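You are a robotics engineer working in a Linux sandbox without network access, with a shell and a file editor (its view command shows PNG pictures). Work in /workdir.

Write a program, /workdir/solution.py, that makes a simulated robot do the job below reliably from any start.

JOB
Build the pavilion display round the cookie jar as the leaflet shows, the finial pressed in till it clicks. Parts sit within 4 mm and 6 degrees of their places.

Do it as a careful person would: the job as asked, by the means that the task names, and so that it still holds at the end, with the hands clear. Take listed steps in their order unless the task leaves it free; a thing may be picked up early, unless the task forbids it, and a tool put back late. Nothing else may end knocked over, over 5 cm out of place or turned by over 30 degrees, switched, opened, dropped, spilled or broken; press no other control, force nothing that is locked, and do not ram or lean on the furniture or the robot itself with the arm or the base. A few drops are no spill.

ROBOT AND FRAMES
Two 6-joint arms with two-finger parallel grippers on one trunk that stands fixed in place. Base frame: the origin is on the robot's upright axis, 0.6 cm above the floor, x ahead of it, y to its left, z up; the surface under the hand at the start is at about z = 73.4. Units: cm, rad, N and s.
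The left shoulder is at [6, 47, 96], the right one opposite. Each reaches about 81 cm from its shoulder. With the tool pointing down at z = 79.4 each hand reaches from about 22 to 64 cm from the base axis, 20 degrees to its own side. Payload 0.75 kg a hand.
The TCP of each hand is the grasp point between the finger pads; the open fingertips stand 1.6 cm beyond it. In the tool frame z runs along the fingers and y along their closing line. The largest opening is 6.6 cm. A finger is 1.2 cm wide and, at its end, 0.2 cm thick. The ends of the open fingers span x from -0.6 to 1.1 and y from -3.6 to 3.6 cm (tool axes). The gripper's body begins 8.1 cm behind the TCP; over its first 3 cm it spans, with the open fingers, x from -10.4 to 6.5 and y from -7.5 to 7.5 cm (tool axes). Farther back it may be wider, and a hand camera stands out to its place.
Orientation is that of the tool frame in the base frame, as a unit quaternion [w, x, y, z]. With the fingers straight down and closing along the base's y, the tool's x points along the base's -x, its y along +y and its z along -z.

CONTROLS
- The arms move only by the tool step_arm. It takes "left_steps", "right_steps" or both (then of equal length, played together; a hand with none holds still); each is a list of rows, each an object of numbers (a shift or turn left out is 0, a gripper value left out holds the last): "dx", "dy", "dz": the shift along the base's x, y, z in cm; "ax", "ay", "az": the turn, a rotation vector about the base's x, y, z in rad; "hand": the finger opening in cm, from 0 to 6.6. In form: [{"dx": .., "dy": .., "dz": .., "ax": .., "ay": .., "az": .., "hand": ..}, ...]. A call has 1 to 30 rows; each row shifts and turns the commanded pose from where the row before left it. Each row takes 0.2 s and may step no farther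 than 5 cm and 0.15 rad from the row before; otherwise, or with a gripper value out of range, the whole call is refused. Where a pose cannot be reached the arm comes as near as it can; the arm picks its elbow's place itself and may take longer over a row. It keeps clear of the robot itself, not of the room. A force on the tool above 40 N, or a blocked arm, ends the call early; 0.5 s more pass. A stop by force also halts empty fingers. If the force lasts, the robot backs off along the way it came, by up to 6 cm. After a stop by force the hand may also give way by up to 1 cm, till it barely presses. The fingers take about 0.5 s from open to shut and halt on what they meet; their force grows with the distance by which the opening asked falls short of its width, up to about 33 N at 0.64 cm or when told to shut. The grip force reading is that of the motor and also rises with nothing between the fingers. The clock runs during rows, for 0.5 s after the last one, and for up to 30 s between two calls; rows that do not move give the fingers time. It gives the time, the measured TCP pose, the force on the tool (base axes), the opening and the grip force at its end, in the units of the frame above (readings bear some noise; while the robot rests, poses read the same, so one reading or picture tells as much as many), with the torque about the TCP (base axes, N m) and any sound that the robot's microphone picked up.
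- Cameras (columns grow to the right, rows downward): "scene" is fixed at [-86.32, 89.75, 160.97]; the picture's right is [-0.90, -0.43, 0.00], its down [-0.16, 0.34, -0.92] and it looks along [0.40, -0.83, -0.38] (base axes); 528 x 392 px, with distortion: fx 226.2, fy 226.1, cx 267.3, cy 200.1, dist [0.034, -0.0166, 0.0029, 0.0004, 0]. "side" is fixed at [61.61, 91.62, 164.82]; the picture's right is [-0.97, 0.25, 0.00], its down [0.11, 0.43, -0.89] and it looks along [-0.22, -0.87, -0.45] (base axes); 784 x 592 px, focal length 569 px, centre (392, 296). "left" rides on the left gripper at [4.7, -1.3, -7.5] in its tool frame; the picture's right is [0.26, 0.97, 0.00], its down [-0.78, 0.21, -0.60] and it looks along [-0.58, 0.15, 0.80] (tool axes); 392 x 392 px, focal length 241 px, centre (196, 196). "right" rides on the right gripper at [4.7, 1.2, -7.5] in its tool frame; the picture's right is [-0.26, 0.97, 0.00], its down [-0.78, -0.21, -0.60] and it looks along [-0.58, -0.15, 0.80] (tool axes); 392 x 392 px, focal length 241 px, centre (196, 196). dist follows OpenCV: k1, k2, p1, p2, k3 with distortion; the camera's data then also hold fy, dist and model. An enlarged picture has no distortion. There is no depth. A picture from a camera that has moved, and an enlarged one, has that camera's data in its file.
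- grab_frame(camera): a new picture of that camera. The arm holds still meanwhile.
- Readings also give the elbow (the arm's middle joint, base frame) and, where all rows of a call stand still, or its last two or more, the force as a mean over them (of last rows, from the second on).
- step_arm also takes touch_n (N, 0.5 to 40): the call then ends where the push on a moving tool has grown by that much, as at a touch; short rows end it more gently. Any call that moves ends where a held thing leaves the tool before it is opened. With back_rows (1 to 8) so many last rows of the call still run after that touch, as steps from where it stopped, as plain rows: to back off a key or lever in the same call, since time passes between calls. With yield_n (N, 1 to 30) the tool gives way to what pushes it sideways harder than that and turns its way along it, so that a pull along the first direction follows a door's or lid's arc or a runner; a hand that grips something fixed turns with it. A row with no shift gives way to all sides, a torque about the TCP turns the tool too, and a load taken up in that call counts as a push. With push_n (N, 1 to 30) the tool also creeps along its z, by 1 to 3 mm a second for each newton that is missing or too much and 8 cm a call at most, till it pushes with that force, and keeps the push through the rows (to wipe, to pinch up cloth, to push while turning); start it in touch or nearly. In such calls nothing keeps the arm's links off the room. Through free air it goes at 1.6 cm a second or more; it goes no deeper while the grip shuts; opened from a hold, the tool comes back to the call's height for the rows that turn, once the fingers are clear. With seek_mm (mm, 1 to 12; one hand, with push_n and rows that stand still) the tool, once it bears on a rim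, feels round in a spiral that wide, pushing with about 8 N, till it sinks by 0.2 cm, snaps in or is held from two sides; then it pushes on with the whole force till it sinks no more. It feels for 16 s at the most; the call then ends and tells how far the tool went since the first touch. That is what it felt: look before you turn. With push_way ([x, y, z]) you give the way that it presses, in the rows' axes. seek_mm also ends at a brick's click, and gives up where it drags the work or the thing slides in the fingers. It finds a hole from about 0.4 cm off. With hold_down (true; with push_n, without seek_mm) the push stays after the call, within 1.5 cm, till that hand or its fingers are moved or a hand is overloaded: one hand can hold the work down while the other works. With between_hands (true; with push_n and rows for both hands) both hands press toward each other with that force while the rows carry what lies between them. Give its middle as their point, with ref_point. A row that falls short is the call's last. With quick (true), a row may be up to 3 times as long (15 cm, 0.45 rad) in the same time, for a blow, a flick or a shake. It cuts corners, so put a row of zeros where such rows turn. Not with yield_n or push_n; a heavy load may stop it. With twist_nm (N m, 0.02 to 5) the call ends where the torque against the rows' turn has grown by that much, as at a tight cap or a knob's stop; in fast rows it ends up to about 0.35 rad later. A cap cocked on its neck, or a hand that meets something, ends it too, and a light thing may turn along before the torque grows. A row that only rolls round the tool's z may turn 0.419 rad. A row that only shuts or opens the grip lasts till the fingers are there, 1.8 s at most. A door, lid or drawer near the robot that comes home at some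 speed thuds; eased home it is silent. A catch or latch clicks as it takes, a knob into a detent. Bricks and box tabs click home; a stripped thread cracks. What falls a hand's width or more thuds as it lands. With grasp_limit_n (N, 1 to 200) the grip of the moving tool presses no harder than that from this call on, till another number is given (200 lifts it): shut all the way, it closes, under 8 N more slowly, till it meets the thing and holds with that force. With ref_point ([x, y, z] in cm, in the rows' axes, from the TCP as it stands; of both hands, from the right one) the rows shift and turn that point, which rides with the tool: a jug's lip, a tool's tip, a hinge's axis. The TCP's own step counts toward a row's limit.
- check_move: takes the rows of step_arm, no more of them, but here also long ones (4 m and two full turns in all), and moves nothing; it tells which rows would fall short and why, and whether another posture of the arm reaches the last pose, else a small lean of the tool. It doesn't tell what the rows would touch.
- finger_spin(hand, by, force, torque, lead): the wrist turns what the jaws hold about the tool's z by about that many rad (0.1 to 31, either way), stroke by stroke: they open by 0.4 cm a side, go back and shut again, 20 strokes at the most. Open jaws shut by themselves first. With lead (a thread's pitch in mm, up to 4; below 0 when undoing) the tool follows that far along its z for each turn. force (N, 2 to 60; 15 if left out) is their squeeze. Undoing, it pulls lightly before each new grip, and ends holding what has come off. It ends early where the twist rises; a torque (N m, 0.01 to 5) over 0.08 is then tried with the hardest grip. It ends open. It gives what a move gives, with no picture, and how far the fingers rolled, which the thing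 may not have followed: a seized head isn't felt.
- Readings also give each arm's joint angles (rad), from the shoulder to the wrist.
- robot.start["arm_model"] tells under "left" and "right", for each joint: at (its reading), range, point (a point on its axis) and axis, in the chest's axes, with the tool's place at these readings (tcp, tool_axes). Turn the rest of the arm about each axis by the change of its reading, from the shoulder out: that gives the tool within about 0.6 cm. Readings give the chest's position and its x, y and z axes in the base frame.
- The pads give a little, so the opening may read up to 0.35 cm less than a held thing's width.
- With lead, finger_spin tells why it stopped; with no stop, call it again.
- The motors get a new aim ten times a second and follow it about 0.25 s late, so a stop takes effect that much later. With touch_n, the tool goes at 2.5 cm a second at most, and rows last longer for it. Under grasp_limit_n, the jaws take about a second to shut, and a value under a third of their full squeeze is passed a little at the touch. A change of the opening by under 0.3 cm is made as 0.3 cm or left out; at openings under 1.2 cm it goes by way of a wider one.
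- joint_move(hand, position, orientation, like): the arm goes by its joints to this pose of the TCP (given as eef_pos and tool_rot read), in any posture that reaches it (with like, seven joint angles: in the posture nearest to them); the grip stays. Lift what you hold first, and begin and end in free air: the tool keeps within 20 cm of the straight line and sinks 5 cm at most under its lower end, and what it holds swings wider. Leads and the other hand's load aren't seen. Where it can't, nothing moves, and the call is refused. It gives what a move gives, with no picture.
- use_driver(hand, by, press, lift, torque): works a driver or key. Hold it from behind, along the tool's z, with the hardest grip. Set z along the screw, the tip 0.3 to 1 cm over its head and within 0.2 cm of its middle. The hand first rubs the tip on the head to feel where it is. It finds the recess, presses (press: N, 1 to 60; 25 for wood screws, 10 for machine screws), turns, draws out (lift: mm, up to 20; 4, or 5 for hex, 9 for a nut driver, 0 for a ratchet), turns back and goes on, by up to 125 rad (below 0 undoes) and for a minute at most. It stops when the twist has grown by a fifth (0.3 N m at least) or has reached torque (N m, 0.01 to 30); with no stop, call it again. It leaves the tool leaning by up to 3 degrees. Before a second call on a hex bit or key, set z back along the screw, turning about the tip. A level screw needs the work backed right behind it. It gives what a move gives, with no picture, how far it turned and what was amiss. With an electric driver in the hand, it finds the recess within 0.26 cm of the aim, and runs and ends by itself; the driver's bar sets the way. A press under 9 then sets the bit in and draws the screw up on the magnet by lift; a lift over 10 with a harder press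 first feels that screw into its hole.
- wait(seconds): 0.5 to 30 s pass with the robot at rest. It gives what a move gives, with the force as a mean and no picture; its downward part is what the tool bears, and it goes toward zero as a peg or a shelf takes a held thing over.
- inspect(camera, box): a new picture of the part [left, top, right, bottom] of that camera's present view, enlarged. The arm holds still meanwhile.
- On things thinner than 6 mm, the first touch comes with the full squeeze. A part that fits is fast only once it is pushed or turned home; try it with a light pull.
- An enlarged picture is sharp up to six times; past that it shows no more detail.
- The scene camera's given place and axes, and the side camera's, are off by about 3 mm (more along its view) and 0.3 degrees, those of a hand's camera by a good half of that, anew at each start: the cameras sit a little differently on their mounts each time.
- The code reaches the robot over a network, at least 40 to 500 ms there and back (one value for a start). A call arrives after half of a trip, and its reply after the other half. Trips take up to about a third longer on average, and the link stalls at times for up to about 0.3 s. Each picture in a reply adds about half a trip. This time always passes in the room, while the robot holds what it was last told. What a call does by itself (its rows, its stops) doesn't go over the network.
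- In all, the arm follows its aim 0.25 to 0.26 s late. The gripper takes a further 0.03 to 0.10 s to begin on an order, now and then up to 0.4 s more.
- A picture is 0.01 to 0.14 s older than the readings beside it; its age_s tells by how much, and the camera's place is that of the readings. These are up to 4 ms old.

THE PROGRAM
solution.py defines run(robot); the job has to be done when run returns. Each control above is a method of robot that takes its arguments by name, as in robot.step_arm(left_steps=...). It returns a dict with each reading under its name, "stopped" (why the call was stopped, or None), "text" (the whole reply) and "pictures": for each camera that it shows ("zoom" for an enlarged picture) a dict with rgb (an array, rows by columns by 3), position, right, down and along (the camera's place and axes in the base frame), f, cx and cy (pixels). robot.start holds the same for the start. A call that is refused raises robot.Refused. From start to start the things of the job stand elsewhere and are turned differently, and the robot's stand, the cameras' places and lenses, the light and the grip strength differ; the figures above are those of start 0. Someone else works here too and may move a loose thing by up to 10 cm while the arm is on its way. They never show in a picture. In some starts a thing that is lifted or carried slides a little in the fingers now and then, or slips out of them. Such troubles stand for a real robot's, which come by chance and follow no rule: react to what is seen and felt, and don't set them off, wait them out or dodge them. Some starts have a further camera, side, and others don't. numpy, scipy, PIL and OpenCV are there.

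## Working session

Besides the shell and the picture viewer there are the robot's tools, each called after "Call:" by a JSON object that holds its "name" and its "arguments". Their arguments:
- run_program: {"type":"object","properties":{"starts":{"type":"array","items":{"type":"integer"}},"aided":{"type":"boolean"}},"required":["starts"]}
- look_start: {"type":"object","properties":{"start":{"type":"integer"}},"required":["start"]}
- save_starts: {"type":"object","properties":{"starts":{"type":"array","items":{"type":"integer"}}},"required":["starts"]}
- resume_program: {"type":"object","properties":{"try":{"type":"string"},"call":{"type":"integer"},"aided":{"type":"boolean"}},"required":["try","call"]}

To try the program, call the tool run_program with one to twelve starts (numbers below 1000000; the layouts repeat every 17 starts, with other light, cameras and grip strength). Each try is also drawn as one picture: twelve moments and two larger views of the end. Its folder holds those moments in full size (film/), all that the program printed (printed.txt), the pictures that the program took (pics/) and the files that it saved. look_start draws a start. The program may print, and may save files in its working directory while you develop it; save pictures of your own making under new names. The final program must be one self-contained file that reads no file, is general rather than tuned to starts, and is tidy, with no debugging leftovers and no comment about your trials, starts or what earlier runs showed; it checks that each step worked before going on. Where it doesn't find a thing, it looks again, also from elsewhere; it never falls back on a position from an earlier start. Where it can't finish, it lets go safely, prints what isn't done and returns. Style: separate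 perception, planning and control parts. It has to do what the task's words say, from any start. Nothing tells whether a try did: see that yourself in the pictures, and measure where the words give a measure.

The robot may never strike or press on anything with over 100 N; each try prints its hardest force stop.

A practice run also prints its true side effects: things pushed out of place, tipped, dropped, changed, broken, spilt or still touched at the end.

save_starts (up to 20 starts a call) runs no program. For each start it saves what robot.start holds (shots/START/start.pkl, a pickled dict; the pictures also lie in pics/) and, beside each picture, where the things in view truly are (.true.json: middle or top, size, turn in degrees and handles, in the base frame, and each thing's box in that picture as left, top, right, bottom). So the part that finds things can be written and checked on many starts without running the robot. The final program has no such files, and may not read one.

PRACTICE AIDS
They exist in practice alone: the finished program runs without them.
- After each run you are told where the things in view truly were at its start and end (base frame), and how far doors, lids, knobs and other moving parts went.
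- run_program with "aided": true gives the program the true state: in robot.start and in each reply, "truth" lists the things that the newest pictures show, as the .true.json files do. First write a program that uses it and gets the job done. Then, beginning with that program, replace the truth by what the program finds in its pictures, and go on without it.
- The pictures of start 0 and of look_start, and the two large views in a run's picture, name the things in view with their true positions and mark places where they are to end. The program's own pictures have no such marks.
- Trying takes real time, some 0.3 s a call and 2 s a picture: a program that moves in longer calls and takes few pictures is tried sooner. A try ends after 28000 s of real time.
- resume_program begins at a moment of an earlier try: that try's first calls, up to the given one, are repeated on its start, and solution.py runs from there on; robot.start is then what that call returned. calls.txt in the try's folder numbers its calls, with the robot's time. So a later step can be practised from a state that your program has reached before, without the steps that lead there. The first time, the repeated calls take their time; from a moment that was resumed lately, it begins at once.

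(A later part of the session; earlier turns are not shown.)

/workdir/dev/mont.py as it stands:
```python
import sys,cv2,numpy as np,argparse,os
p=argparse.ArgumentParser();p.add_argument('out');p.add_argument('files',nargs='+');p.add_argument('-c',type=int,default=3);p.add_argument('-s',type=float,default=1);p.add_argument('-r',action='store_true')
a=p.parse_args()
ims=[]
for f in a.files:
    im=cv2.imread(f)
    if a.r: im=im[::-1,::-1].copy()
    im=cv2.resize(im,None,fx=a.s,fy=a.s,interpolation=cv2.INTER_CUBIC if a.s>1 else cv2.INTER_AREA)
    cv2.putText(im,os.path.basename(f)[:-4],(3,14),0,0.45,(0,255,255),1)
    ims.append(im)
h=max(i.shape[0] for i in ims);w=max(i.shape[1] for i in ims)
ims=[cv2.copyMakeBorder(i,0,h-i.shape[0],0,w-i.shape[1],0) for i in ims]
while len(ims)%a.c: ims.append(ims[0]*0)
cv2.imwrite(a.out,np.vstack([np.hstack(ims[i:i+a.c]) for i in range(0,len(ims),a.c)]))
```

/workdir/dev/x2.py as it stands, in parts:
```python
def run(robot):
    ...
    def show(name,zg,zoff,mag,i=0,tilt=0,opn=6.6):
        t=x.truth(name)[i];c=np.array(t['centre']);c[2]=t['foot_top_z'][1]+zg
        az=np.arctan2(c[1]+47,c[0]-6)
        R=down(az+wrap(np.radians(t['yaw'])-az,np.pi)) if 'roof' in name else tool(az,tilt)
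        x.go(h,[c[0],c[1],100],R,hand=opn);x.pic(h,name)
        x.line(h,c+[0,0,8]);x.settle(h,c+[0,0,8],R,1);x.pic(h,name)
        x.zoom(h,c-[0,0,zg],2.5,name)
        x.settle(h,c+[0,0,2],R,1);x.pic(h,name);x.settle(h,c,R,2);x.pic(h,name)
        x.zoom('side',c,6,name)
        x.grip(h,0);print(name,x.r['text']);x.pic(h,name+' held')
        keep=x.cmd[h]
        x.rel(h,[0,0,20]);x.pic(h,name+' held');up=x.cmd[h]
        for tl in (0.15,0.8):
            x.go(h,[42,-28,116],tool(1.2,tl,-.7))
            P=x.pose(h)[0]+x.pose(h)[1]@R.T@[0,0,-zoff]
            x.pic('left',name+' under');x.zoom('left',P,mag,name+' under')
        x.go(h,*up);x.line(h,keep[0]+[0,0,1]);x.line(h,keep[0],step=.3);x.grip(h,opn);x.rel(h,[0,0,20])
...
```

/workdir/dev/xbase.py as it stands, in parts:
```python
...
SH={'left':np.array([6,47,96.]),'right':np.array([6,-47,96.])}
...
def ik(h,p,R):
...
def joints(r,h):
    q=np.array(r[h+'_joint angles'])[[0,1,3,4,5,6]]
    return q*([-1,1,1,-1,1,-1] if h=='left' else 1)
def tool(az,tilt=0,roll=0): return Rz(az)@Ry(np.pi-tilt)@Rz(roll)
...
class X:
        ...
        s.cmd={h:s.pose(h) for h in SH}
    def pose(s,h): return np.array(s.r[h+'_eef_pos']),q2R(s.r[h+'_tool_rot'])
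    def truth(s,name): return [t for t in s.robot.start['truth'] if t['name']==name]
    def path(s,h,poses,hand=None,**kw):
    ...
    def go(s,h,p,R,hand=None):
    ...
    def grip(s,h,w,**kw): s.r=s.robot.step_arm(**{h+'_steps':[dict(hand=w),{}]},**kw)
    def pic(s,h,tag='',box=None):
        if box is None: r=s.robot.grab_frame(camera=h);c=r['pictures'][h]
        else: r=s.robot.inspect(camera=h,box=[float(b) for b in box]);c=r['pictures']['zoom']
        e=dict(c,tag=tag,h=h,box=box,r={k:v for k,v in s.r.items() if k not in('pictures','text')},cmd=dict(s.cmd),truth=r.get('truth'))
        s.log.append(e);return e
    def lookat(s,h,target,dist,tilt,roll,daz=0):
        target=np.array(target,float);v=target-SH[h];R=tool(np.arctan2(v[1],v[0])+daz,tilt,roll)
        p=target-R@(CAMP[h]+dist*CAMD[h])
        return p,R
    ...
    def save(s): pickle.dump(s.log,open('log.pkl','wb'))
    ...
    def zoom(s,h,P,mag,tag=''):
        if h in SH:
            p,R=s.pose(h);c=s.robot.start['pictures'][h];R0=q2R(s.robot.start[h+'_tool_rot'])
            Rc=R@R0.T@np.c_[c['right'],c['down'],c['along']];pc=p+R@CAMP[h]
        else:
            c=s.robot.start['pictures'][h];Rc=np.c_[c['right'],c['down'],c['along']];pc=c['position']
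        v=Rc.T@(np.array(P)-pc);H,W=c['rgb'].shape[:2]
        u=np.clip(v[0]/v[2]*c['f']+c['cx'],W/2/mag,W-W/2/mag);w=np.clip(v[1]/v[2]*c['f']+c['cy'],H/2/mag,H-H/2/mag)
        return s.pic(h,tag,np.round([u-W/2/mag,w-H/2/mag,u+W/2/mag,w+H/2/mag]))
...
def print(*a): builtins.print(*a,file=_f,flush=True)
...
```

View /workdir/pics/m.png

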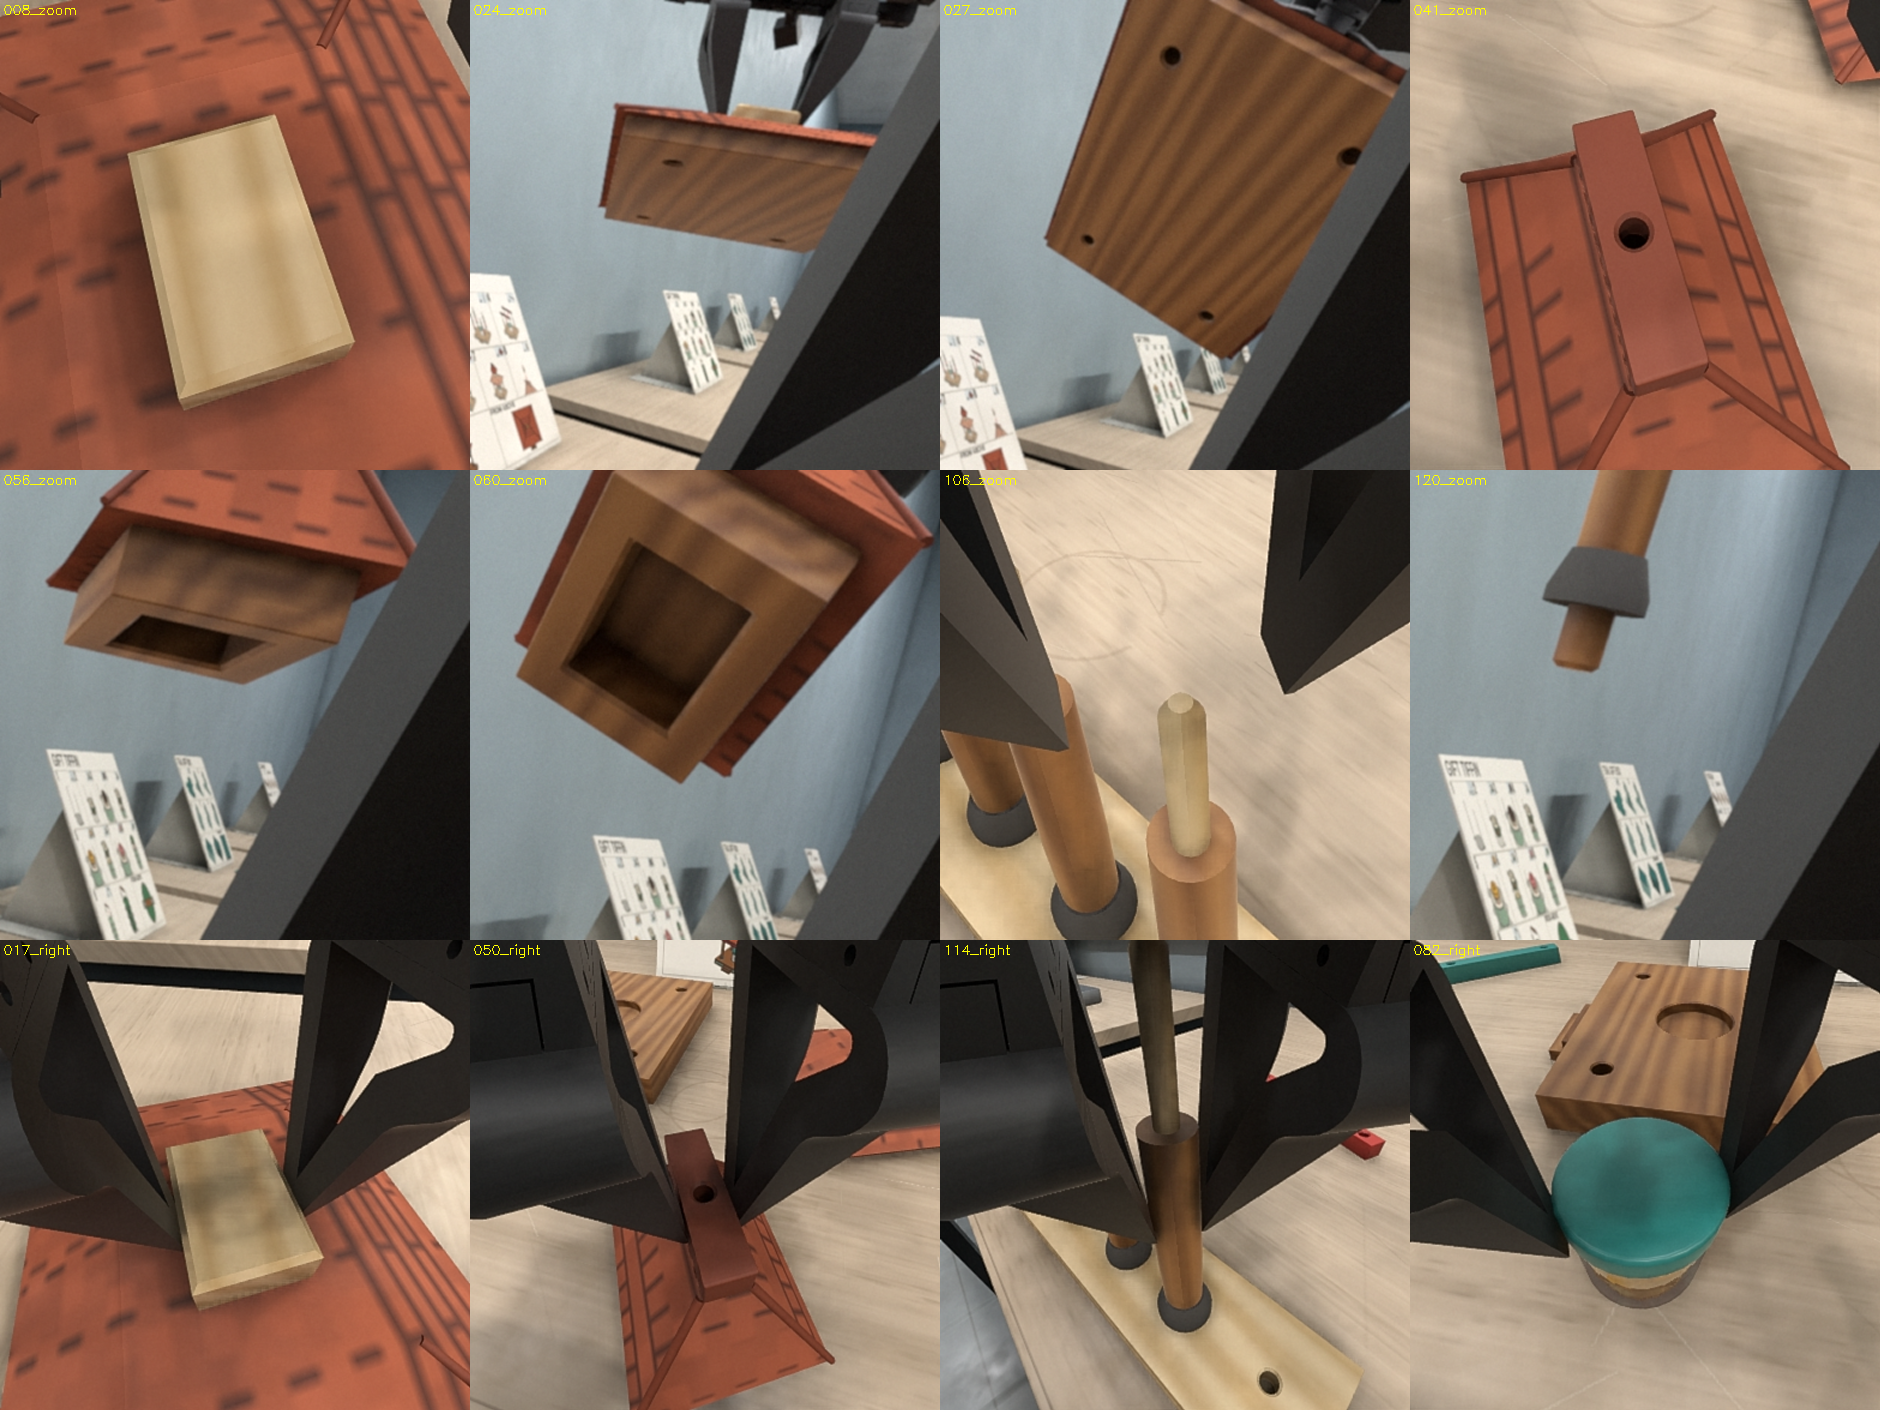

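```bash
cd /workdir; mkdir -p src
cat > src/10_math.py <<'E'
"""Builds the pavilion display round the cookie jar. Units: cm, rad, N and s."""
import itertools

import cv2
import numpy as np
from scipy.spatial import ConvexHull
from scipy.spatial.transform import Rotation

# =============================================================================
# Geometry: poses are 4 x 4 matrices, twists are (shift, rotation vector)
# =============================================================================

UP = np.array([0.0, 0.0, 1.0])


def rot_x(a):
    c, s = np.cos(a), np.sin(a)
    return np.array([[1.0, 0, 0], [0, c, -s], [0, s, c]])


def rot_y(a):
    c, s = np.cos(a), np.sin(a)
    return np.array([[c, 0, s], [0, 1.0, 0], [-s, 0, c]])


def rot_z(a):
    c, s = np.cos(a), np.sin(a)
    return np.array([[c, -s, 0], [s, c, 0], [0, 0, 1.0]])


def rot(vector):
    return cv2.Rodrigues(np.array(vector, float))[0]


def rotvec(R):
    return Rotation.from_matrix(R).as_rotvec()


def pose(p=(0, 0, 0), R=None):
    T = np.eye(4)
    T[:3, 3] = p
    if R is not None:
        T[:3, :3] = R
    return T


def inverse(T):
    return pose(-T[:3, 3] @ T[:3, :3], T[:3, :3].T)


def apply(T, points):
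    return np.asarray(points, float) @ T[:3, :3].T + T[:3, 3]


def shifted(T, shift):
    return pose(T[:3, 3] + shift, T[:3, :3])


def twisted(T, twist):
    """T shifted, and turned about its own origin, in its parent's axes."""
    return pose(T[:3, 3] + twist[:3], rot(twist[3:]) @ T[:3, :3])


def twist_to(A, B):
    """The twist that takes A to B."""
    return np.r_[B[:3, 3] - A[:3, 3], rotvec(B[:3, :3] @ A[:3, :3].T)]


def norm(v):
    return np.linalg.norm(v, axis=-1)


def unit(v):
    v = np.asarray(v, float)
    return v / np.maximum(norm(v), 1e-9)[..., None]


def wrap(angle, period=2 * np.pi):
    return (angle + period / 2) % period - period / 2


def heading(v):
    return np.arctan2(v[1], v[0])


def angle_between(a, b):
    return float(np.arccos(np.clip(unit(a) @ unit(b), -1, 1)))


E
cat > src/20_solids.py <<'E'
# =============================================================================
# Models: convex solids, holes, and the shapes of the parts
# =============================================================================


class Solid:
    """A convex body of one material."""

    def __init__(self, corners, material=None):
        self.corners = np.array(corners, float)
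        self.material = material
        self.planes = np.unique(ConvexHull(self.corners).equations.round(5), axis=0)
        self.middle = (self.corners.min(0) + self.corners.max(0)) / 2
        self.radius = norm(self.corners - self.middle).max()

    def distance(self, points):
        """A lower bound on the distance from each point; below zero inside."""
        return (points @ self.planes[:, :3].T + self.planes[:, 3]).max(-1)

    def hides(self, points, eye, swell):
        """Whether the solid, swollen by so much, lies between each point and the eye."""
        a = points @ self.planes[:, :3].T + (self.planes[:, 3] - swell)
        b = self.planes[:, :3] @ eye + self.planes[:, 3] - swell
        t = a / np.where(np.abs(a - b) < 1e-9, 1e-9, a - b)
        enter = np.where(a > 0, t, 0).max(1)
        leave = np.where(b > 0, t, 1).min(1)
        return (enter < leave) & ~((a > 0) & (b > 0)).any(1)


class Block(Solid):
    """A solid through rectangular sections (z, half length, half width)."""

    def __init__(self, sections, material, centre=(0, 0), trim=0.1):
        super().__init__([(centre[0] + i * x, centre[1] + j * y, z) for z, x, y in sections
                          for i in (-1, 1) for j in (-1, 1)], material)
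        self.trim = trim
        on = np.abs(self.corners @ self.planes[:, :3].T + self.planes[:, 3]) < 1e-3
        self.edges = [(self.corners[i], self.corners[j], self.planes[on[i] & on[j]])
                      for i, j in itertools.combinations(range(len(on)), 2)
                      if (on[i] & on[j]).sum() == 2]

    def outline(self, eye, spacing):
        """Yields points, tangents and outward normals of the silhouette from the eye."""
        for a, b, faces in self.edges:
            front = faces[:, :3] @ eye + faces[:, 3] > 0
            if front[0] != front[1]:
                yield segment(a, b, faces[:, :3].sum(0), spacing, self.trim)


class Hip(Block):
    """A hipped roof. Ribs cover its sloping edges, so only the level ones are outlined."""

    def __init__(self, sections):
        super().__init__(sections, "tile", trim=0.5)
        self.edges = [e for e in self.edges if e[0][2] == e[1][2]]


class Turned(Solid):
    """A solid of revolution with the profile (z, radius) about the z of a frame."""

    def __init__(self, profile, material, frame=None):
        self.frame = pose() if frame is None else frame
        angles = np.arange(12) * np.pi / 6
        super().__init__(apply(self.frame, [(r * np.cos(a), r * np.sin(a), z)
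                                            for z, r in profile for a in angles]), material)
        self.profile = np.array(profile, float)
        step = np.diff(self.profile, axis=0)
        self.normals = np.vstack([(-1, 0), unit(np.c_[-step[:, 1], step[:, 0]]), (1, 0)])

    def outline(self, eye, spacing):
        R = self.frame[:3, :3]
        for points, tangents, normals in self._outline(apply(inverse(self.frame), eye), spacing):
            yield apply(self.frame, points), tangents @ R.T, normals @ R.T

    def _outline(self, eye, spacing):
        off_axis = max(norm(eye[:2]), 1e-6)
        for k, (z, r) in enumerate(self.profile):
            points, tangents, radial = circle(z * UP, r, spacing)
            below, above = (nz * UP + nr * radial for nz, nr in self.normals[k:k + 2])
            keep = (((eye - points) * below).sum(1) > 0) != (((eye - points) * above).sum(1) > 0)
            yield points[keep], tangents[keep], (below + above)[keep]
        for (z0, r0), (z1, r1), (nz, nr) in zip(self.profile, self.profile[1:], self.normals[1:]):
            cosine = (r0 + (z0 - eye[2]) * nz / nr) / off_axis
            if abs(cosine) < 1:
                for a in heading(eye) + np.arccos(cosine) * np.array([-1, 1]):
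                    radial = rot_z(a)[:, 0]
                    yield segment(r0 * radial + z0 * UP, r1 * radial + z1 * UP,
                                  nz * UP + nr * radial, spacing, 0.03)


class Hole:
    """A chamfered bore in a face that looks along +z or -z; it shows as a dark spot."""

    material = "dark"

    def __init__(self, mouth, radius, chamfer, facing=1):
        self.mouth = np.array(mouth, float)
        self.radius, self.chamfer, self.out = radius, chamfer, facing * UP

    def outline(self, eye, spacing):
        if unit(eye - self.mouth) @ self.out < 0.3:
            return
        points, tangents, radial = circle(self.mouth - self.chamfer * self.out, self.radius,
                                          min(spacing, self.radius * 0.6))
        rays = eye - points
        points = points + rays * (self.chamfer / (rays @ self.out))[:, None]
        keep = norm(points - self.mouth) < self.radius + self.chamfer
        yield points[keep], tangents[keep], radial[keep]


def segment(a, b, normal, spacing, trim):
    way, length = unit(b - a), norm(b - a) - 2 * trim
    count = max(int(length / spacing + 0.7), 0)
    along = trim + (np.arange(count) + 0.5) * length / max(count, 1)
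    return a + along[:, None] * way, np.tile(way, (count, 1)), np.tile(normal, (count, 1))


def circle(centre, radius, spacing):
    a = np.linspace(0, 2 * np.pi, max(int(2 * np.pi * radius / spacing), 6), endpoint=False)
    radial = np.c_[np.cos(a), np.sin(a), 0 * a]
    return centre + radius * radial, np.c_[-np.sin(a), np.cos(a), 0 * a], radial


def rod(a, b, radius, material):
    a, b = np.array(a, float), np.array(b, float)
    R = rot(unit(np.cross(UP, b - a)) * angle_between(UP, b - a))
    return Turned([(0, radius), (norm(b - a), radius)], material, pose(a, R))


class Shape:
    """The solids and holes of one kind of part, in its own frame."""

    def __init__(self, name, solids, holes=()):
        self.name, self.solids, self.holes = name, list(solids), list(holes)
        self.corners = np.vstack([s.corners for s in self.solids])
        self.middle = (self.corners.min(0) + self.corners.max(0)) / 2
        self.radius = norm(self.corners - self.middle).max()

    def distance(self, points):
        return np.min([s.distance(points) for s in self.solids], axis=0)

    def hides(self, points, eye, swell):
        hidden = np.zeros(len(points), bool)
        rays = unit(points - eye)
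        for solid in self.solids:
            to = solid.middle - eye
            near = (to @ to - (rays @ to) ** 2 < (solid.radius + abs(swell) * 2) ** 2) & ~hidden
            if near.any():
                hidden[near] = solid.hides(points[near], eye, swell)
        return hidden

    def outline(self, eye, spacing):
        """Points, tangents, normals, materials and edge numbers of what shows from the eye."""
        runs = [(*run, np.full(len(run[0]), feature.material))
                for feature in self.solids + self.holes if feature.material
                for run in feature.outline(eye, spacing)]
        columns = [np.concatenate(c) for c in zip(*runs)]
        columns.append(np.repeat(np.arange(len(runs)), [len(run[0]) for run in runs]))
        shown = ~self.hides(columns[0], eye, -0.01)
        return [c[shown] for c in columns]


E
cat > dev/pshapes.py <<'E'
# parametric shapes for calibration
G=dict(px=10,py=8,pz=2.8,hx=7.2,hy=5.2,hr=.55,hc=.1,sw=3,s1=1.9,s2=.95,
 jr=2.75,j0=4.5,j1=5.5,j2=2.6,jz=5.7,
 pr=.5,b0=1.3,b1=.35,b2=1.5,b3=1.0,sr=.8,sz=9.7,tr=.35,t1=13.7,t2=.2,tz=13.9,
 bw=.8,bh=1.6,ll=8.5,lh=7.2,sl=6.5,sh=5.2,br=.4,bc=.1,
 wx=9.8,wy=7.8,wz=1.2,ex=10.5,ey=8.5,ez=.1,fx=4.4,fy=3.4,fz=3.6,nx=2.5,ny=1.7,nz=5.4,nc=.2,wr=.16,wa=1.35,wb=3.65,
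 kx=4,ky=3,kz=2.2,gx=5.1,gy=4.1,mx=2.5,my=.7,mz=7.5,rx=2.5,ry=.7,rz=9.1,rr=.3,rc=.08,kr=.14,ka=2.3,kb=7.5,
 fr=.25,f0=.9,f1=.55,f2=.35,f3=.35,f4=1.5,f5=.8,f6=2.4,f7=.35,f8=3.5,f9=.05,fa=.55,
 ox=11.5,oy=3,oz=2.4,orr=.35)
Q=[(1,1),(1,-1),(-1,-1),(-1,1)]
def mk(name,G):
    g=type('g',(),G)
    if name=='plinth': return Shape(name,[Block([(0,g.px,g.py),(g.pz,g.px,g.py)],'wood'),Block([(0,g.sw,.6),(g.s1,g.sw,.6)],None,(0,-8.6)),Block([(0,g.sw,.6),(g.s2,g.sw,.6)],'wood',(0,-9.8))],[Hole((i*g.hx,j*g.hy,g.pz),g.hr,g.hc) for i,j in Q])
    if name=='jar': return Shape(name,[Turned([(0,2.6),(g.j0,2.6)],None),Turned([(g.j0,g.jr),(g.j1,g.jr),(g.jz,g.j2)],'teal')])
    if name=='post': return Shape(name,[Turned([(-1.6,g.pr-.1),(-1.5,g.pr),(0,g.pr)],'wood'),Turned([(0,g.b0),(g.b1,g.b0),(g.b2,g.b3)],'dark'),Turned([(g.b2,g.sr),(g.sz,g.sr)],'wood'),Turned([(g.sz,g.tr),(g.t1,g.tr),(g.tz,g.t2)],'pale')])
    if name in('long beam','short beam'):
        l,h,m=(g.ll,g.lh,'red') if name[0]=='l' else (g.sl,g.sh,'teal')
        return Shape(name,[Block([(0,l,g.bw),(g.bh,l,g.bw)],m)],[Hole((i*h,0,z),g.br,g.bc,f) for i in(-1,1) for z,f in((0,-1),(g.bh,1))])
    if name=='wide roof': return Shape(name,[Block([(0,g.wx,g.wy),(g.wz,g.wx,g.wy)],'wood'),Hip([(g.wz,g.ex,g.ey),(g.fz,g.fx,g.fy)]),Block([(g.fz,g.nx,g.ny),(g.nz-g.nc,g.nx,g.ny),(g.nz,g.nx-g.nc,g.ny-g.nc)],'pale')]+[rod((i*g.ex,j*g.ey,g.wa),(i*g.fx,j*g.fy,g.wb),g.wr,'tile') for i,j in Q],[Hole((i*g.hx,j*g.hy,0),.42,.1,-1) for i,j in Q])
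    if name=='steep roof': return Shape(name,[Block([(0,g.kx,g.ky),(g.kz,g.kx,g.ky)],'wood'),Hip([(g.kz,g.gx,g.gy),(g.mz,g.mx,g.my)]),Block([(g.mz,g.rx,g.ry),(g.rz,g.rx,g.ry)],'tile')]+[rod((i*g.gx,j*g.gy,g.ka),(i*g.mx,j*g.my,g.kb),g.kr,'tile') for i,j in Q],[Hole((0,0,g.rz),g.rr,g.rc)])
    if name=='finial': return Shape(name,[Turned([(-g.f0,g.fr-.07),(-g.f0+.08,g.fr),(0,g.fr)],'gold'),Turned([(0,g.f1),(g.f2,g.f1),(g.fa,g.f3)],'gold'),Turned([(g.fa,g.f3),(g.f4,g.f5),(g.f6,g.f7)],'gold'),Turned([(g.f6,g.f7),(g.f8,g.f9)],'gold')])
    if name=='holder': return Shape(name,[Block([(0,g.ox,g.oy),(g.oz,g.ox,g.oy)],'pale')],[Hole((9,0,g.oz),g.orr,.08)])
E
cat > dev/x3.py <<'E'
def run(robot):
    x=X(robot);t0=time.time()
    T=x.robot.start['truth'];done=0
    for h in ('right','left'):
        o='left' if h=='right' else 'right'
        x.go(o,SH[o]+[24,0,12],tool(0))
        x.go(h,SH[h]+[30,-np.sign(SH[h][1])*12,2],tool(-np.sign(SH[h][1])*.4,-.4))
        for w in (0,1.6,3.4,5,6.6):
            x.grip(h,w);x.pic(h,'fingers')
        for t in T:
            c=np.array(t['centre']);n=t['name']
            if n in('post','pavilion leaflet') or (c[1]>0)!=(h=='left'): continue
            size=np.linalg.norm(t['size'])
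            if n=='post holder': c=c+[0,0,5]
            views=[(0,0,30),(0.1,1.3,28),(0.55,2.5,30),(0.55,-2.5,30),(0.1,-1.3,28),(.3,0,36)]
            if 'plinth' in n: views+=[(-.3,0,28),(.4,1.6,30),(.4,-1.6,30),(0,2.7,27),(0,-2.7,27),(0,0,40),(.35,0,45),(0,.6,24),(0,-.6,24)]
            for tilt,roll,dist in views:
                p,R=x.lookat(h,c,dist,tilt,roll);q=ik(h,p,R)
                if q is None or q[4]<0.3 or abs(q[3])>1.3 or abs(q[5])>2.95 or p[2]<(88 if 'plinth' in n else 92) or p[0]>62 or p[0]<20 or q[2]<.45: continue
                if x.go(h,p,R):
                    print(n,tilt,roll,dist,'q',joints(x.r,h),'dq',joints(x.r,h)-ik(h,p,R),x.r[h+'_contact_force'],round(time.time()-t0))
                    x.pic(h,n)['t']=t
                    mag=min(4,1.62*dist/(size+7))
                    if mag>1.5: x.zoom(h,c,mag,n)['t']=t
            x.zoom('side',c,6 if size<20 else 5,n)['t']=t
    x.save()
E
cat dev/xbase.py dev/x3.py > solution.py
```

```text
(no output)
```

Call:
{"name": "run_program", "arguments": {"starts": [0,15,10], "aided": true}}

```text
start 0: the program ran to its end; ended at 162 s after 111 calls; force stops 0; side effects: none; picture: runs/006_start0/film.png
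truly, at the start (base frame, cm): pavilion plinth middle [52.3, -35.3, 74.7], turned 176.0 degrees; post middle [30.6, 12.1, 81.9], turned -89.0 degrees; post middle [30.7, 7.6, 81.9], turned -89.0 degrees; post middle [30.8, 3.1, 81.9], turned -89.0 degrees; post middle [30.8, -1.4, 81.9], turned -89.0 degrees; cookie jar middle [35.8, -34.7, 76.2], turned -91.0 degrees; long beam middle [48.8, -13.9, 74.1], turned -125.0 degrees; long beam middle [54.8, 4.7, 74.1], turned 68.0 degrees; short beam middle [28.7, -22.1, 74.1], turned -103.0 degrees; short beam middle [66.9, -15.3, 74.1], turned 127.0 degrees; wide roof middle [49.2, -63.9, 76.0], turned 111.0 degrees; steep roof middle [28.1, -51.2, 77.9], turned -152.0 degrees; finial middle [52.7, 8.0, 74.1], turned -125.0 degrees; post holder middle [30.8, 3.1, 74.5], turned -89.0 degrees; pavilion leaflet middle [76.5, -57.1, 86.6], turned -91.0 degrees
truly, at the end (base frame, cm): pavilion plinth middle [52.3, -35.3, 74.7], turned 176.0 degrees; post middle [30.6, 12.1, 81.9], turned -89.0 degrees; post middle [30.7, 7.6, 81.9], turned -89.0 degrees; post middle [30.8, 3.1, 81.9], turned -89.0 degrees; post middle [30.8, -1.4, 81.9], turned -89.0 degrees; cookie jar middle [35.8, -34.7, 76.2], turned -91.0 degrees; long beam middle [48.8, -13.9, 74.1], turned -125.0 degrees; long beam middle [54.8, 4.7, 74.1], turned 68.0 degrees; short beam middle [28.7, -22.1, 74.1], turned -103.0 degrees; short beam middle [66.9, -15.3, 74.1], turned 127.0 degrees; wide roof middle [49.2, -63.9, 76.0], turned 111.0 degrees; steep roof middle [28.1, -51.2, 77.9], turned -152.0 degrees; finial middle [52.7, 8.0, 74.1], turned -125.0 degrees; post holder middle [30.8, 3.1, 74.5], turned -89.0 degrees

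start 15: the program ran to its end; ended at 203 s after 127 calls; force stops 0; side effects: none; picture: runs/006_start15/film.png
truly, at the start (base frame, cm): pavilion plinth middle [41.3, -31.9, 75.2], turned 174.0 degrees; post middle [34.2, 10.9, 82.3], turned -102.0 degrees; post middle [33.2, 6.5, 82.3], turned -102.0 degrees; post middle [32.3, 2.1, 82.3], turned -102.0 degrees; post middle [31.3, -2.3, 82.3], turned -102.0 degrees; cookie jar middle [60.4, -34.9, 76.6], turned -120.0 degrees; long beam middle [50.8, 21.5, 74.6], turned -2.0 degrees; long beam middle [47.3, 8.6, 74.6], turned -38.0 degrees; short beam middle [32.0, 27.2, 74.6], turned -127.0 degrees; short beam middle [69.6, -21.5, 74.6], turned 161.0 degrees; wide roof middle [54.2, -57.8, 76.5], turned -86.0 degrees; steep roof middle [36.8, -50.4, 78.3], turned -169.0 degrees; finial middle [33.3, -12.5, 74.6], turned -178.0 degrees; post holder middle [32.3, 2.1, 75.0], turned -102.0 degrees
truly, at the end (base frame, cm): pavilion plinth middle [41.3, -31.9, 75.2], turned 174.0 degrees; post middle [34.2, 10.9, 82.3], turned -102.0 degrees; post middle [33.2, 6.5, 82.3], turned -102.0 degrees; post middle [32.3, 2.1, 82.3], turned -102.0 degrees; post middle [31.3, -2.3, 82.3], turned -102.0 degrees; cookie jar middle [60.4, -34.9, 76.6], turned -120.0 degrees; long beam middle [50.8, 21.5, 74.6], turned -2.0 degrees; long beam middle [47.3, 8.6, 74.6], turned -38.0 degrees; short beam middle [32.0, 27.2, 74.6], turned -127.0 degrees; short beam middle [69.6, -21.5, 74.6], turned 161.0 degrees; wide roof middle [54.2, -57.8, 76.5], turned -86.0 degrees; steep roof middle [36.8, -50.4, 78.3], turned -169.0 degrees; finial middle [33.3, -12.5, 74.6], turned -178.0 degrees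; post holder middle [32.3, 2.1, 75.0], turned -102.0 degrees

start 10: the program ran to its end; ended at 181 s after 113 calls; force stops 0; side effects: none; picture: runs/006_start10/film.png
truly, at the start (base frame, cm): pavilion plinth middle [39.1, -27.3, 75.3], turned -164.0 degrees; post middle [32.2, 13.7, 82.4], turned -80.0 degrees; post middle [32.9, 9.2, 82.4], turned -80.0 degrees; post middle [33.6, 4.8, 82.4], turned -80.0 degrees; post middle [34.4, 0.4, 82.4], turned -80.0 degrees; cookie jar middle [61.5, -29.3, 76.7], turned -35.0 degrees; long beam middle [36.5, -11.5, 74.7], turned -10.0 degrees; long beam middle [51.0, 5.8, 74.7], turned -106.0 degrees; short beam middle [58.5, 3.2, 74.7], turned 93.0 degrees; short beam middle [63.4, -13.2, 74.7], turned 110.0 degrees; wide roof middle [50.0, -56.8, 76.6], turned 71.0 degrees; steep roof middle [30.4, -51.7, 78.4], turned 24.0 degrees; finial middle [43.4, 14.9, 74.7], turned 165.0 degrees; post holder middle [33.6, 4.8, 75.1], turned -80.0 degrees
truly, at the end (base frame, cm): pavilion plinth middle [39.1, -27.3, 75.3], turned -164.0 degrees; post middle [32.2, 13.7, 82.4], turned -80.0 degrees; post middle [32.9, 9.2, 82.4], turned -80.0 degrees; post middle [33.6, 4.8, 82.4], turned -80.0 degrees; post middle [34.4, 0.4, 82.4], turned -80.0 degrees; cookie jar middle [61.5, -29.3, 76.7], turned -35.0 degrees; long beam middle [36.5, -11.5, 74.7], turned -10.0 degrees; long beam middle [51.0, 5.8, 74.7], turned -106.0 degrees; short beam middle [58.5, 3.2, 74.7], turned 93.0 degrees; short beam middle [63.4, -13.2, 74.7], turned 110.0 degrees; wide roof middle [50.0, -56.8, 76.6], turned 71.0 degrees; steep roof middle [30.4, -51.7, 78.4], turned 24.0 degrees; finial middle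 [43.4, 14.9, 74.7], turned 165.0 degrees; post holder middle [33.6, 4.8, 75.1], turned -80.0 degrees
```

```bash
cd /workdir; cat > src/30_fit.py <<'E'
# =============================================================================
# Perception: fitting the shapes' outlines to edges in pictures
# =============================================================================

TABLE_RGB = np.array([200.0, 180.0, 160.0])
# Middle and spread of each material's (log red/green, log green/blue), once balanced on the table.
CHROMA = {"table": ((0.10, 0.12), (0.05, 0.07)),
          "wood": ((0.38, 0.42), (0.12, 0.15)),
          "pale": ((0.14, 0.34), (0.07, 0.13)),
          "tile": ((0.66, 0.24), (0.17, 0.12)),
          "red": ((0.95, 0.02), (0.28, 0.10)),
          "teal": ((-0.80, 0.02), (0.35, 0.10)),
          "gold": ((0.28, 1.10), (0.18, 0.45))}


def chroma(rgb):
    logs = np.log(rgb + 4.0)
    return logs[..., :2] - logs[..., 1:]


def likeness(rgb, material):
    """From 0 to 1, how well balanced colours match a material."""
    if material == "dark":
        return 1 / (1 + (rgb.max(-1) / 105) ** 6)
    middle, spread = CHROMA[material]
    return 1 / (1 + ((((chroma(rgb) - middle) / spread) ** 2).sum(-1) / 3.5) ** 3)


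def spread(shift, turn):
    """The covariance of a twist with these standard deviations (one each, or one per axis)."""
    return np.diag(np.r_[np.broadcast_to(shift, 3), np.broadcast_to(turn, 3)] ** 2 + 1e-10)


class Frame:
    """A pose that may ride on another frame and may carry a shape."""

    def __init__(self, local, parent=None, shape=None):
        self.local, self.parent, self.shape = local, parent, shape

    @property
    def world(self):
        return self.local if self.parent is None else self.parent.world @ self.local

    @property
    def middle(self):
        return apply(self.world, self.shape.middle)

    def chain(self):
        return [self] + (self.parent.chain() if self.parent else [])

    def attach(self, parent):
        self.local = self.world if parent is None else inverse(parent.world) @ self.world
        self.parent = parent

    def hides(self, points, eye, swell):
        back = inverse(self.world)
        return self.shape.hides(apply(back, points), apply(back, eye), swell)

    def jacobian(self, points, gradients):
        """How gradients . points changes with a twist of this frame that carries the points."""
        axes = self.parent.world[:3, :3] if self.parent else np.eye(3)
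        return np.c_[gradients @ axes, np.cross(points - self.world[:3, 3], gradients) @ axes]


class Picture:
    """A colour-balanced picture, with the frame (right, down, along) of its camera."""

    def __init__(self, data, camera, gain):
        self.rgb = (data["rgb"] * gain).astype(np.float32)
        self.camera, self.f = camera, data["f"]
        self.centre = np.array([data["cx"], data["cy"]]) - 0.5
        self.size = np.array(self.rgb.shape[1::-1])

    @property
    def eye(self):
        return self.camera.world[:3, 3]

    def project(self, points):
        v = apply(inverse(self.camera.world), points)
        depth = np.maximum(v[..., 2:], 1e-3)
        return self.f * v[..., :2] / depth + self.centre, depth[..., 0]

    def contains(self, pixels, margin=0):
        return ((pixels >= margin) & (pixels <= self.size - 1 - margin)).all(-1)

    def on_level(self, pixels, z):
        """Where the rays through these pixels meet the level z."""
        rays = np.c_[(np.atleast_2d(pixels) - self.centre) / self.f, np.ones(len(np.atleast_2d(pixels)))]
        rays = rays @ self.camera.world[:3, :3].T
        return self.eye + rays * ((z - self.eye[2]) / np.minimum(rays[:, 2:], -1e-3))

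    def sample(self, pixels, blur=0.6):
        grid = np.clip(pixels, -10, 2000).astype(np.float32)
        return cv2.remap(cv2.GaussianBlur(self.rgb, (0, 0), blur), grid[..., 0], grid[..., 1],
                         cv2.INTER_CUBIC, borderMode=cv2.BORDER_REPLICATE).clip(0)


class Scan:
    """Short lines across one body's expected outline in one picture, and the edges on them."""

    HALF, PEAKS = 32, 4

    def __init__(self, picture, body, blockers, unknowns):
        self.picture, self.body = picture, body
        T, eye, axes = body.world, picture.eye, picture.camera.world[:3, :3]
        spacing = max(6 * norm(body.middle - eye) / picture.f, body.shape.radius / 30)
        points, tangents, normals, materials, runs = body.shape.outline(apply(inverse(T), eye), spacing)
        points, tangents, normals = apply(T, points), tangents @ T[:3, :3].T, normals @ T[:3, :3].T
        pixels, depth = picture.project(points)
        keep = picture.contains(pixels, 5) & (depth > 2)
        for other in blockers:
            if other is not body and keep.any():
                keep[keep] = ~other.hides(points[keep] + 0.25 * unit(eye - points[keep]), eye, 0.03)
        self.points, self.pixels, self.materials, self.runs = (
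            a[keep] for a in (points, pixels, materials, runs))
        self.scale = picture.f / depth[keep]
        across = np.cross(tangents[keep], self.points - eye)
        across *= (np.sign((across * normals[keep]).sum(1)) / (norm(across @ axes[:, :2]) + 1e-9))[:, None]
        self.normals = across @ axes[:, :2]
        gradients = across * self.scale[:, None]
        self.jacobian = np.hstack([
            ((u in body.chain()) - (u in picture.camera.chain())) * u.jacobian(self.points, gradients)
            for u in unknowns])

    def measure(self, cov):
        """Scores edges along each line, as far out as the covariance lets the outline lie."""
        sigma = np.sqrt(((self.jacobian @ cov) * self.jacobian).sum(1))
        self.step = float(np.clip(2.6 * np.percentile(sigma, 80) / (self.HALF - 5), 0.8, 6))
        offsets = np.arange(-self.HALF, self.HALF + 1) * self.step
        grid = self.pixels[:, None] + offsets[:, None] * self.normals[:, None]
        along = (self.normals[:, None, ::-1] * (-1.6, 1.6))
        rgb = self.picture.sample(np.concatenate([grid - along, grid, grid + along]), 0.35 + 0.35 * self.step)
        rgb = rgb.reshape(3, *grid.shape[:2], 3).mean(0)
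        slope = norm(np.roll(rgb, -1, 1) - np.roll(rgb, 1, 1))
        inner = (np.roll(rgb, 2, 1) + np.roll(rgb, 3, 1)) / 2
        outer = (np.roll(rgb, -2, 1) + np.roll(rgb, -3, 1)) / 2
        brighter = np.log((outer.sum(-1) + 30) / (inner.sum(-1) + 30))
        contrast = np.hypot(norm(chroma(outer) - chroma(inner)) / 0.12, brighter / 0.3)
        match = np.empty_like(slope)
        for material in set(self.materials):
            rows = self.materials == material
            inside, outside = likeness(inner[rows], material), likeness(outer[rows], material)
            if material == "dark":
                outside = np.clip(1.15 - brighter[rows] / 0.4, 0, 1.15)
            match[rows] = inside * (1 - 0.8 * outside)
        before, after = np.roll(slope, 1, 1), np.roll(slope, -1, 1)
        sharp = slope / cv2.dilate(slope + 1e-6, np.ones((1, 7), np.uint8))
        score = match * contrast ** 2 / (1 + contrast ** 2) * sharp ** 2
        score *= (slope >= before) & (slope > after) & self.picture.contains(grid, 2)
        score[:, :4] = score[:, -4:] = 0
        self.profile = score.astype(np.float32)
        exact = offsets + self.step * (after - before) / np.maximum(2 * (2 * slope - before - after), 1e-6)
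        best = np.argsort(-score, 1)[:, :self.PEAKS]
        self.scores = np.take_along_axis(score, best, 1)
        self.offsets = np.take_along_axis(exact, best, 1) * (self.scores > 0)
        self.noise = np.hypot(0.7 * self.step, 0.025 * self.scale)
        bias = np.hypot(0.15 * self.step, 0.006 * self.scale)
        self.variance = self.noise ** 2 / 4 + np.bincount(self.runs)[self.runs] * bias ** 2


class Fit:
    """Moves frames, each within its prior covariance, till outlines lie on the pictures' edges."""

    CLUTTER = 0.06

    def __init__(self, sightings, priors, blockers):
        self.unknowns = list(priors)
        self.before = [u.local for u in self.unknowns]
        self.cov = np.zeros((6 * len(priors),) * 2)
        for k, u in enumerate(self.unknowns):
            self.cov[6 * k:6 * k + 6, 6 * k:6 * k + 6] = priors[u]
        self.information = np.linalg.inv(self.cov)
        self.moved = np.zeros(len(self.cov))
        search = self.cov
        for stage in range(5):
            self.scans = [Scan(*s, blockers, self.unknowns) for s in sightings]
            self.scans = [s for s in self.scans if len(s.points) > 2]
            if not self.scans:
                break
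            for scan in self.scans:
                scan.measure(search)
            change, pixels = self._solve(search, (40, 12, 4, 1, 1)[stage])
            for u, twist in zip(self.unknowns, change.reshape(-1, 6)):
                u.local = twisted(u.local, twist)
            self.moved = np.concatenate([twist_to(T, u.local) for T, u in zip(self.before, self.unknowns)])
            if pixels < 2.5 and max(s.step for s in self.scans) < 1:
                break
            search = 9 * self.cov + 0.02 * search

    def _solve(self, search, starts):
        J, offsets, scores, noise, variance, profile = (
            np.concatenate([getattr(s, name) for s in self.scans])
            for name in ("jacobian", "offsets", "scores", "noise", "variance", "profile"))
        steps = np.concatenate([np.full(len(s.points), s.step) for s in self.scans])
        sigma = np.sqrt(((J @ search) * J).sum(1))
        x = np.zeros((1, J.shape[1]))
        if starts > 1:
            draws = np.random.default_rng(0).standard_normal((60 * starts, J.shape[1]))
            draws = draws * np.linspace(0.3, 1.3, len(draws))[:, None] @ np.linalg.cholesky(search).T
            width = 2 * int(np.clip(np.median(sigma / steps) / 4, 1, 3)) + 1
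            wide = np.log1p(cv2.dilate(profile, np.ones((1, width), np.uint8)) / self.CLUTTER)
            columns = np.clip(np.rint(draws @ (J.T / steps)) + Scan.HALF, 0, 2 * Scan.HALF).astype(int)
            worth = cv2.blur(wide, (width, 1))[np.arange(len(J)), columns].sum(1) - self._cost(draws)
            x = np.vstack([x, draws[np.argsort(-worth)[:starts - 1]]])
        for slack in (0.3, 0.2, 0.13, 0.08, 0.05, 0.03, 0.01, 0, 0, 0):
            width = np.hypot(noise, slack * sigma)
            near = scores * np.exp(-0.5 * ((offsets - (x @ J.T)[..., None]) / width[:, None]) ** 2)
            near /= (self.CLUTTER + near.sum(-1, keepdims=True)) * (variance + width ** 2 - noise ** 2)[:, None]
            hessian = (J.T * near.sum(-1)[:, None]) @ J + self.information
            pull = (near * offsets).sum(-1) @ J - self.information @ self.moved
            x = np.linalg.solve(hessian, pull[..., None])[..., 0]
        near = (scores * np.exp(-0.5 * ((offsets - (x @ J.T)[..., None]) / noise[:, None]) ** 2)).sum(-1)
        best = np.argmax(np.log1p(near / self.CLUTTER).sum(1) - self._cost(x))
        self.cov = np.linalg.inv(hessian[best])
        bounds = np.cumsum([len(s.points) for s in self.scans])[:-1]
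        for scan, found in zip(self.scans, np.split(near[best], bounds)):
            scan.support = np.minimum(found / (2 * self.CLUTTER), 1)
        return x[best], np.abs(J @ x[best]).max()

    def _cost(self, changes):
        total = changes + self.moved
        return 1.5 * ((total @ self.information) * total).sum(1)

    def support(self, body, camera=None):
        """The share and the number of a body's outline points that found their edge."""
        found = [s.support for s in self.scans if s.body is body and camera in (None, s.picture.camera)]
        found = np.concatenate(found) if found else np.zeros(1)
        return found.mean(), found.sum()

    def covariance(self, frame):
        k = 6 * self.unknowns.index(frame)
        return self.cov[k:k + 6, k:k + 6]

    def doubt(self, a, b, point):
        """How unsure, along x, y and z, the place of a point on frame a is against frame b."""
        J = np.hstack([((u in a.chain()) - (u in b.chain())) * u.jacobian(np.tile(point, (3, 1)), np.eye(3))
                       for u in self.unknowns])
        return np.sqrt(np.diag(J @ self.cov @ J.T))

    def undo(self):
        for u, T in zip(self.unknowns, self.before):
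            u.local = T


E
cat > dev/lib.py <<'E'
import pickle,glob,sys,time,json,os
exec(''.join(open('/workdir/src/'+f).read() for f in ('10_math.py','20_solids.py','30_fit.py')))
exec(open('/workdir/dev/pshapes.py').read())
if os.path.exists('/workdir/dev/G.json'): G.update(json.load(open('/workdir/dev/G.json')))
np.set_printoptions(precision=3,suppress=True,linewidth=200)
def camT(e):
    R=np.c_[e['right'],e['down'],e['along']];u,_,v=np.linalg.svd(R);return pose(e['position'],u@v)
def gain_of(es):
    px=np.concatenate([e['rgb'][::4,::4].reshape(-1,3) for e in es]).astype(float)
    c=chroma(px);m=np.array([.1,.12]);k=px.sum(1)>250
    for r in(.15,.1,.06,.05): 
        kk=k&(norm(c-m)<r);m=np.median(c[kk],0)
    return TABLE_RGB/np.median(px[kk],0)
def true_pose(t):
    n=t['name'];c=np.array(t['centre']);R=rot_z(np.radians(t['yaw']));z=t['foot_top_z'][0]
    z=(z+c[2]-t['size'][2]/2+t['foot_top_z'][1]-t['size'][2])/3 if n!='finial' else z
    T=pose([c[0],c[1],z],R)
    if 'plinth' in n: T=T@pose([0,1.2,0])
    if n=='post': T=T@pose([0,0,1.6])
    if n=='finial': T=pose(c,R@rot_y(np.pi/2))@pose([0,0,-1.3])
    return n.replace('pavilion ','').replace('cookie ','').replace('post h','h'),T
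def draw(pic,scans,s=2):
    im=cv2.resize(pic.rgb.clip(0,255).astype(np.uint8)[...,::-1],None,fx=s,fy=s,interpolation=cv2.INTER_CUBIC)
    for sc in scans:
        if sc.picture is pic:
            for p,k in zip(sc.pixels,sc.support):
                cv2.circle(im,tuple(np.rint(((p+.5)*s-.5)*8).astype(int).tolist()),8,(0,255,0) if k>.5 else (255,0,255),-1,cv2.LINE_AA,3)
    return im
def tile(ims,c,out):
    h=max(i.shape[0] for i in ims);w=max(i.shape[1] for i in ims)
    ims=[cv2.copyMakeBorder(i,0,h-i.shape[0],0,w-i.shape[1],0) for i in ims]
    while len(ims)%c: ims.append(ims[0]*0)
    cv2.imwrite(out,np.vstack([np.hstack(ims[i:i+c]) for i in range(0,len(ims),c)]))
def q2R(q): return Rotation.from_quat([q[1],q[2],q[3],q[0]]).as_matrix()
def toolT(r,h): return pose(r[h+'_eef_pos'],q2R(r[h+'_tool_rot']))
E
cat > dev/t2.py <<'E'
from lib import *
L=[e for s in (0,15,10) for e in pickle.load(open(f'/workdir/runs/006_start{s}/log.pkl','rb'))]
M={}
for h in('left','right'):
    Ts=np.array([inverse(toolT(e['r'],h))@camT(e) for e in L if e['h']==h])
    T=np.median(Ts,0);u,_,v=np.linalg.svd(T[:3,:3]);M[h]=pose(T[:3,3],u@v);print(h,T[:3,3],np.round(rotvec(u@v),4).tolist(),Ts[:,:3,3].std(0))
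def fingers(w):
    S=[]
    for s in(-1,1):
        S.append(Solid([(x,s*(w/2+y),z) for x,y,z in [(-.6,0,1.6),(.6,0,1.6),(-.6,.25,1.6),(.6,.25,1.6),(-2.6,0,-4.3),(2.2,0,-3),(2.2,2,-3),(-2.6,2.6,-4.3),(-3,0,-8),(-3,2.6,-8),(2.2,0,-8),(2.2,2.6,-8)]]))
    return Shape('f',S)
ims=[]
for e in [e for e in L if e['tag']=='fingers'][:10]:
    h=e['h'];p=Picture(e,Frame(M[h]),np.ones(3))
    im=((p.rgb/255)**.55*255).astype(np.uint8)[...,::-1].copy()
    for s in fingers(e['r'][h+'_width']).solids:
        g=np.stack(np.meshgrid(np.arange(392),np.arange(392)),-1).reshape(-1,2)
        P=apply(M[h],np.c_[(g-p.centre)/p.f,np.ones(len(g))]*40)
        m=s.hides(P,p.eye,0).reshape(392,392).astype(np.uint8)
        cv2.drawContours(im,cv2.findContours(m,0,1)[0],-1,(0,255,0),1)
    cv2.putText(im,str(e['r'][h+'_width']),(5,15),0,.5,(0,0,255))
    ims.append(im)
tile(ims,5,'/workdir/pics/m.png')
E
cd dev; python3 t2.py
```

```text
left [ 4.636 -1.243 -7.461] [-0.5436, -0.4188, 1.2645] [0.05  0.039 0.03 ]
right [ 4.713  1.309 -7.563] [-0.448, -0.5823, 1.7603] [0.05  0.04  0.034]
```

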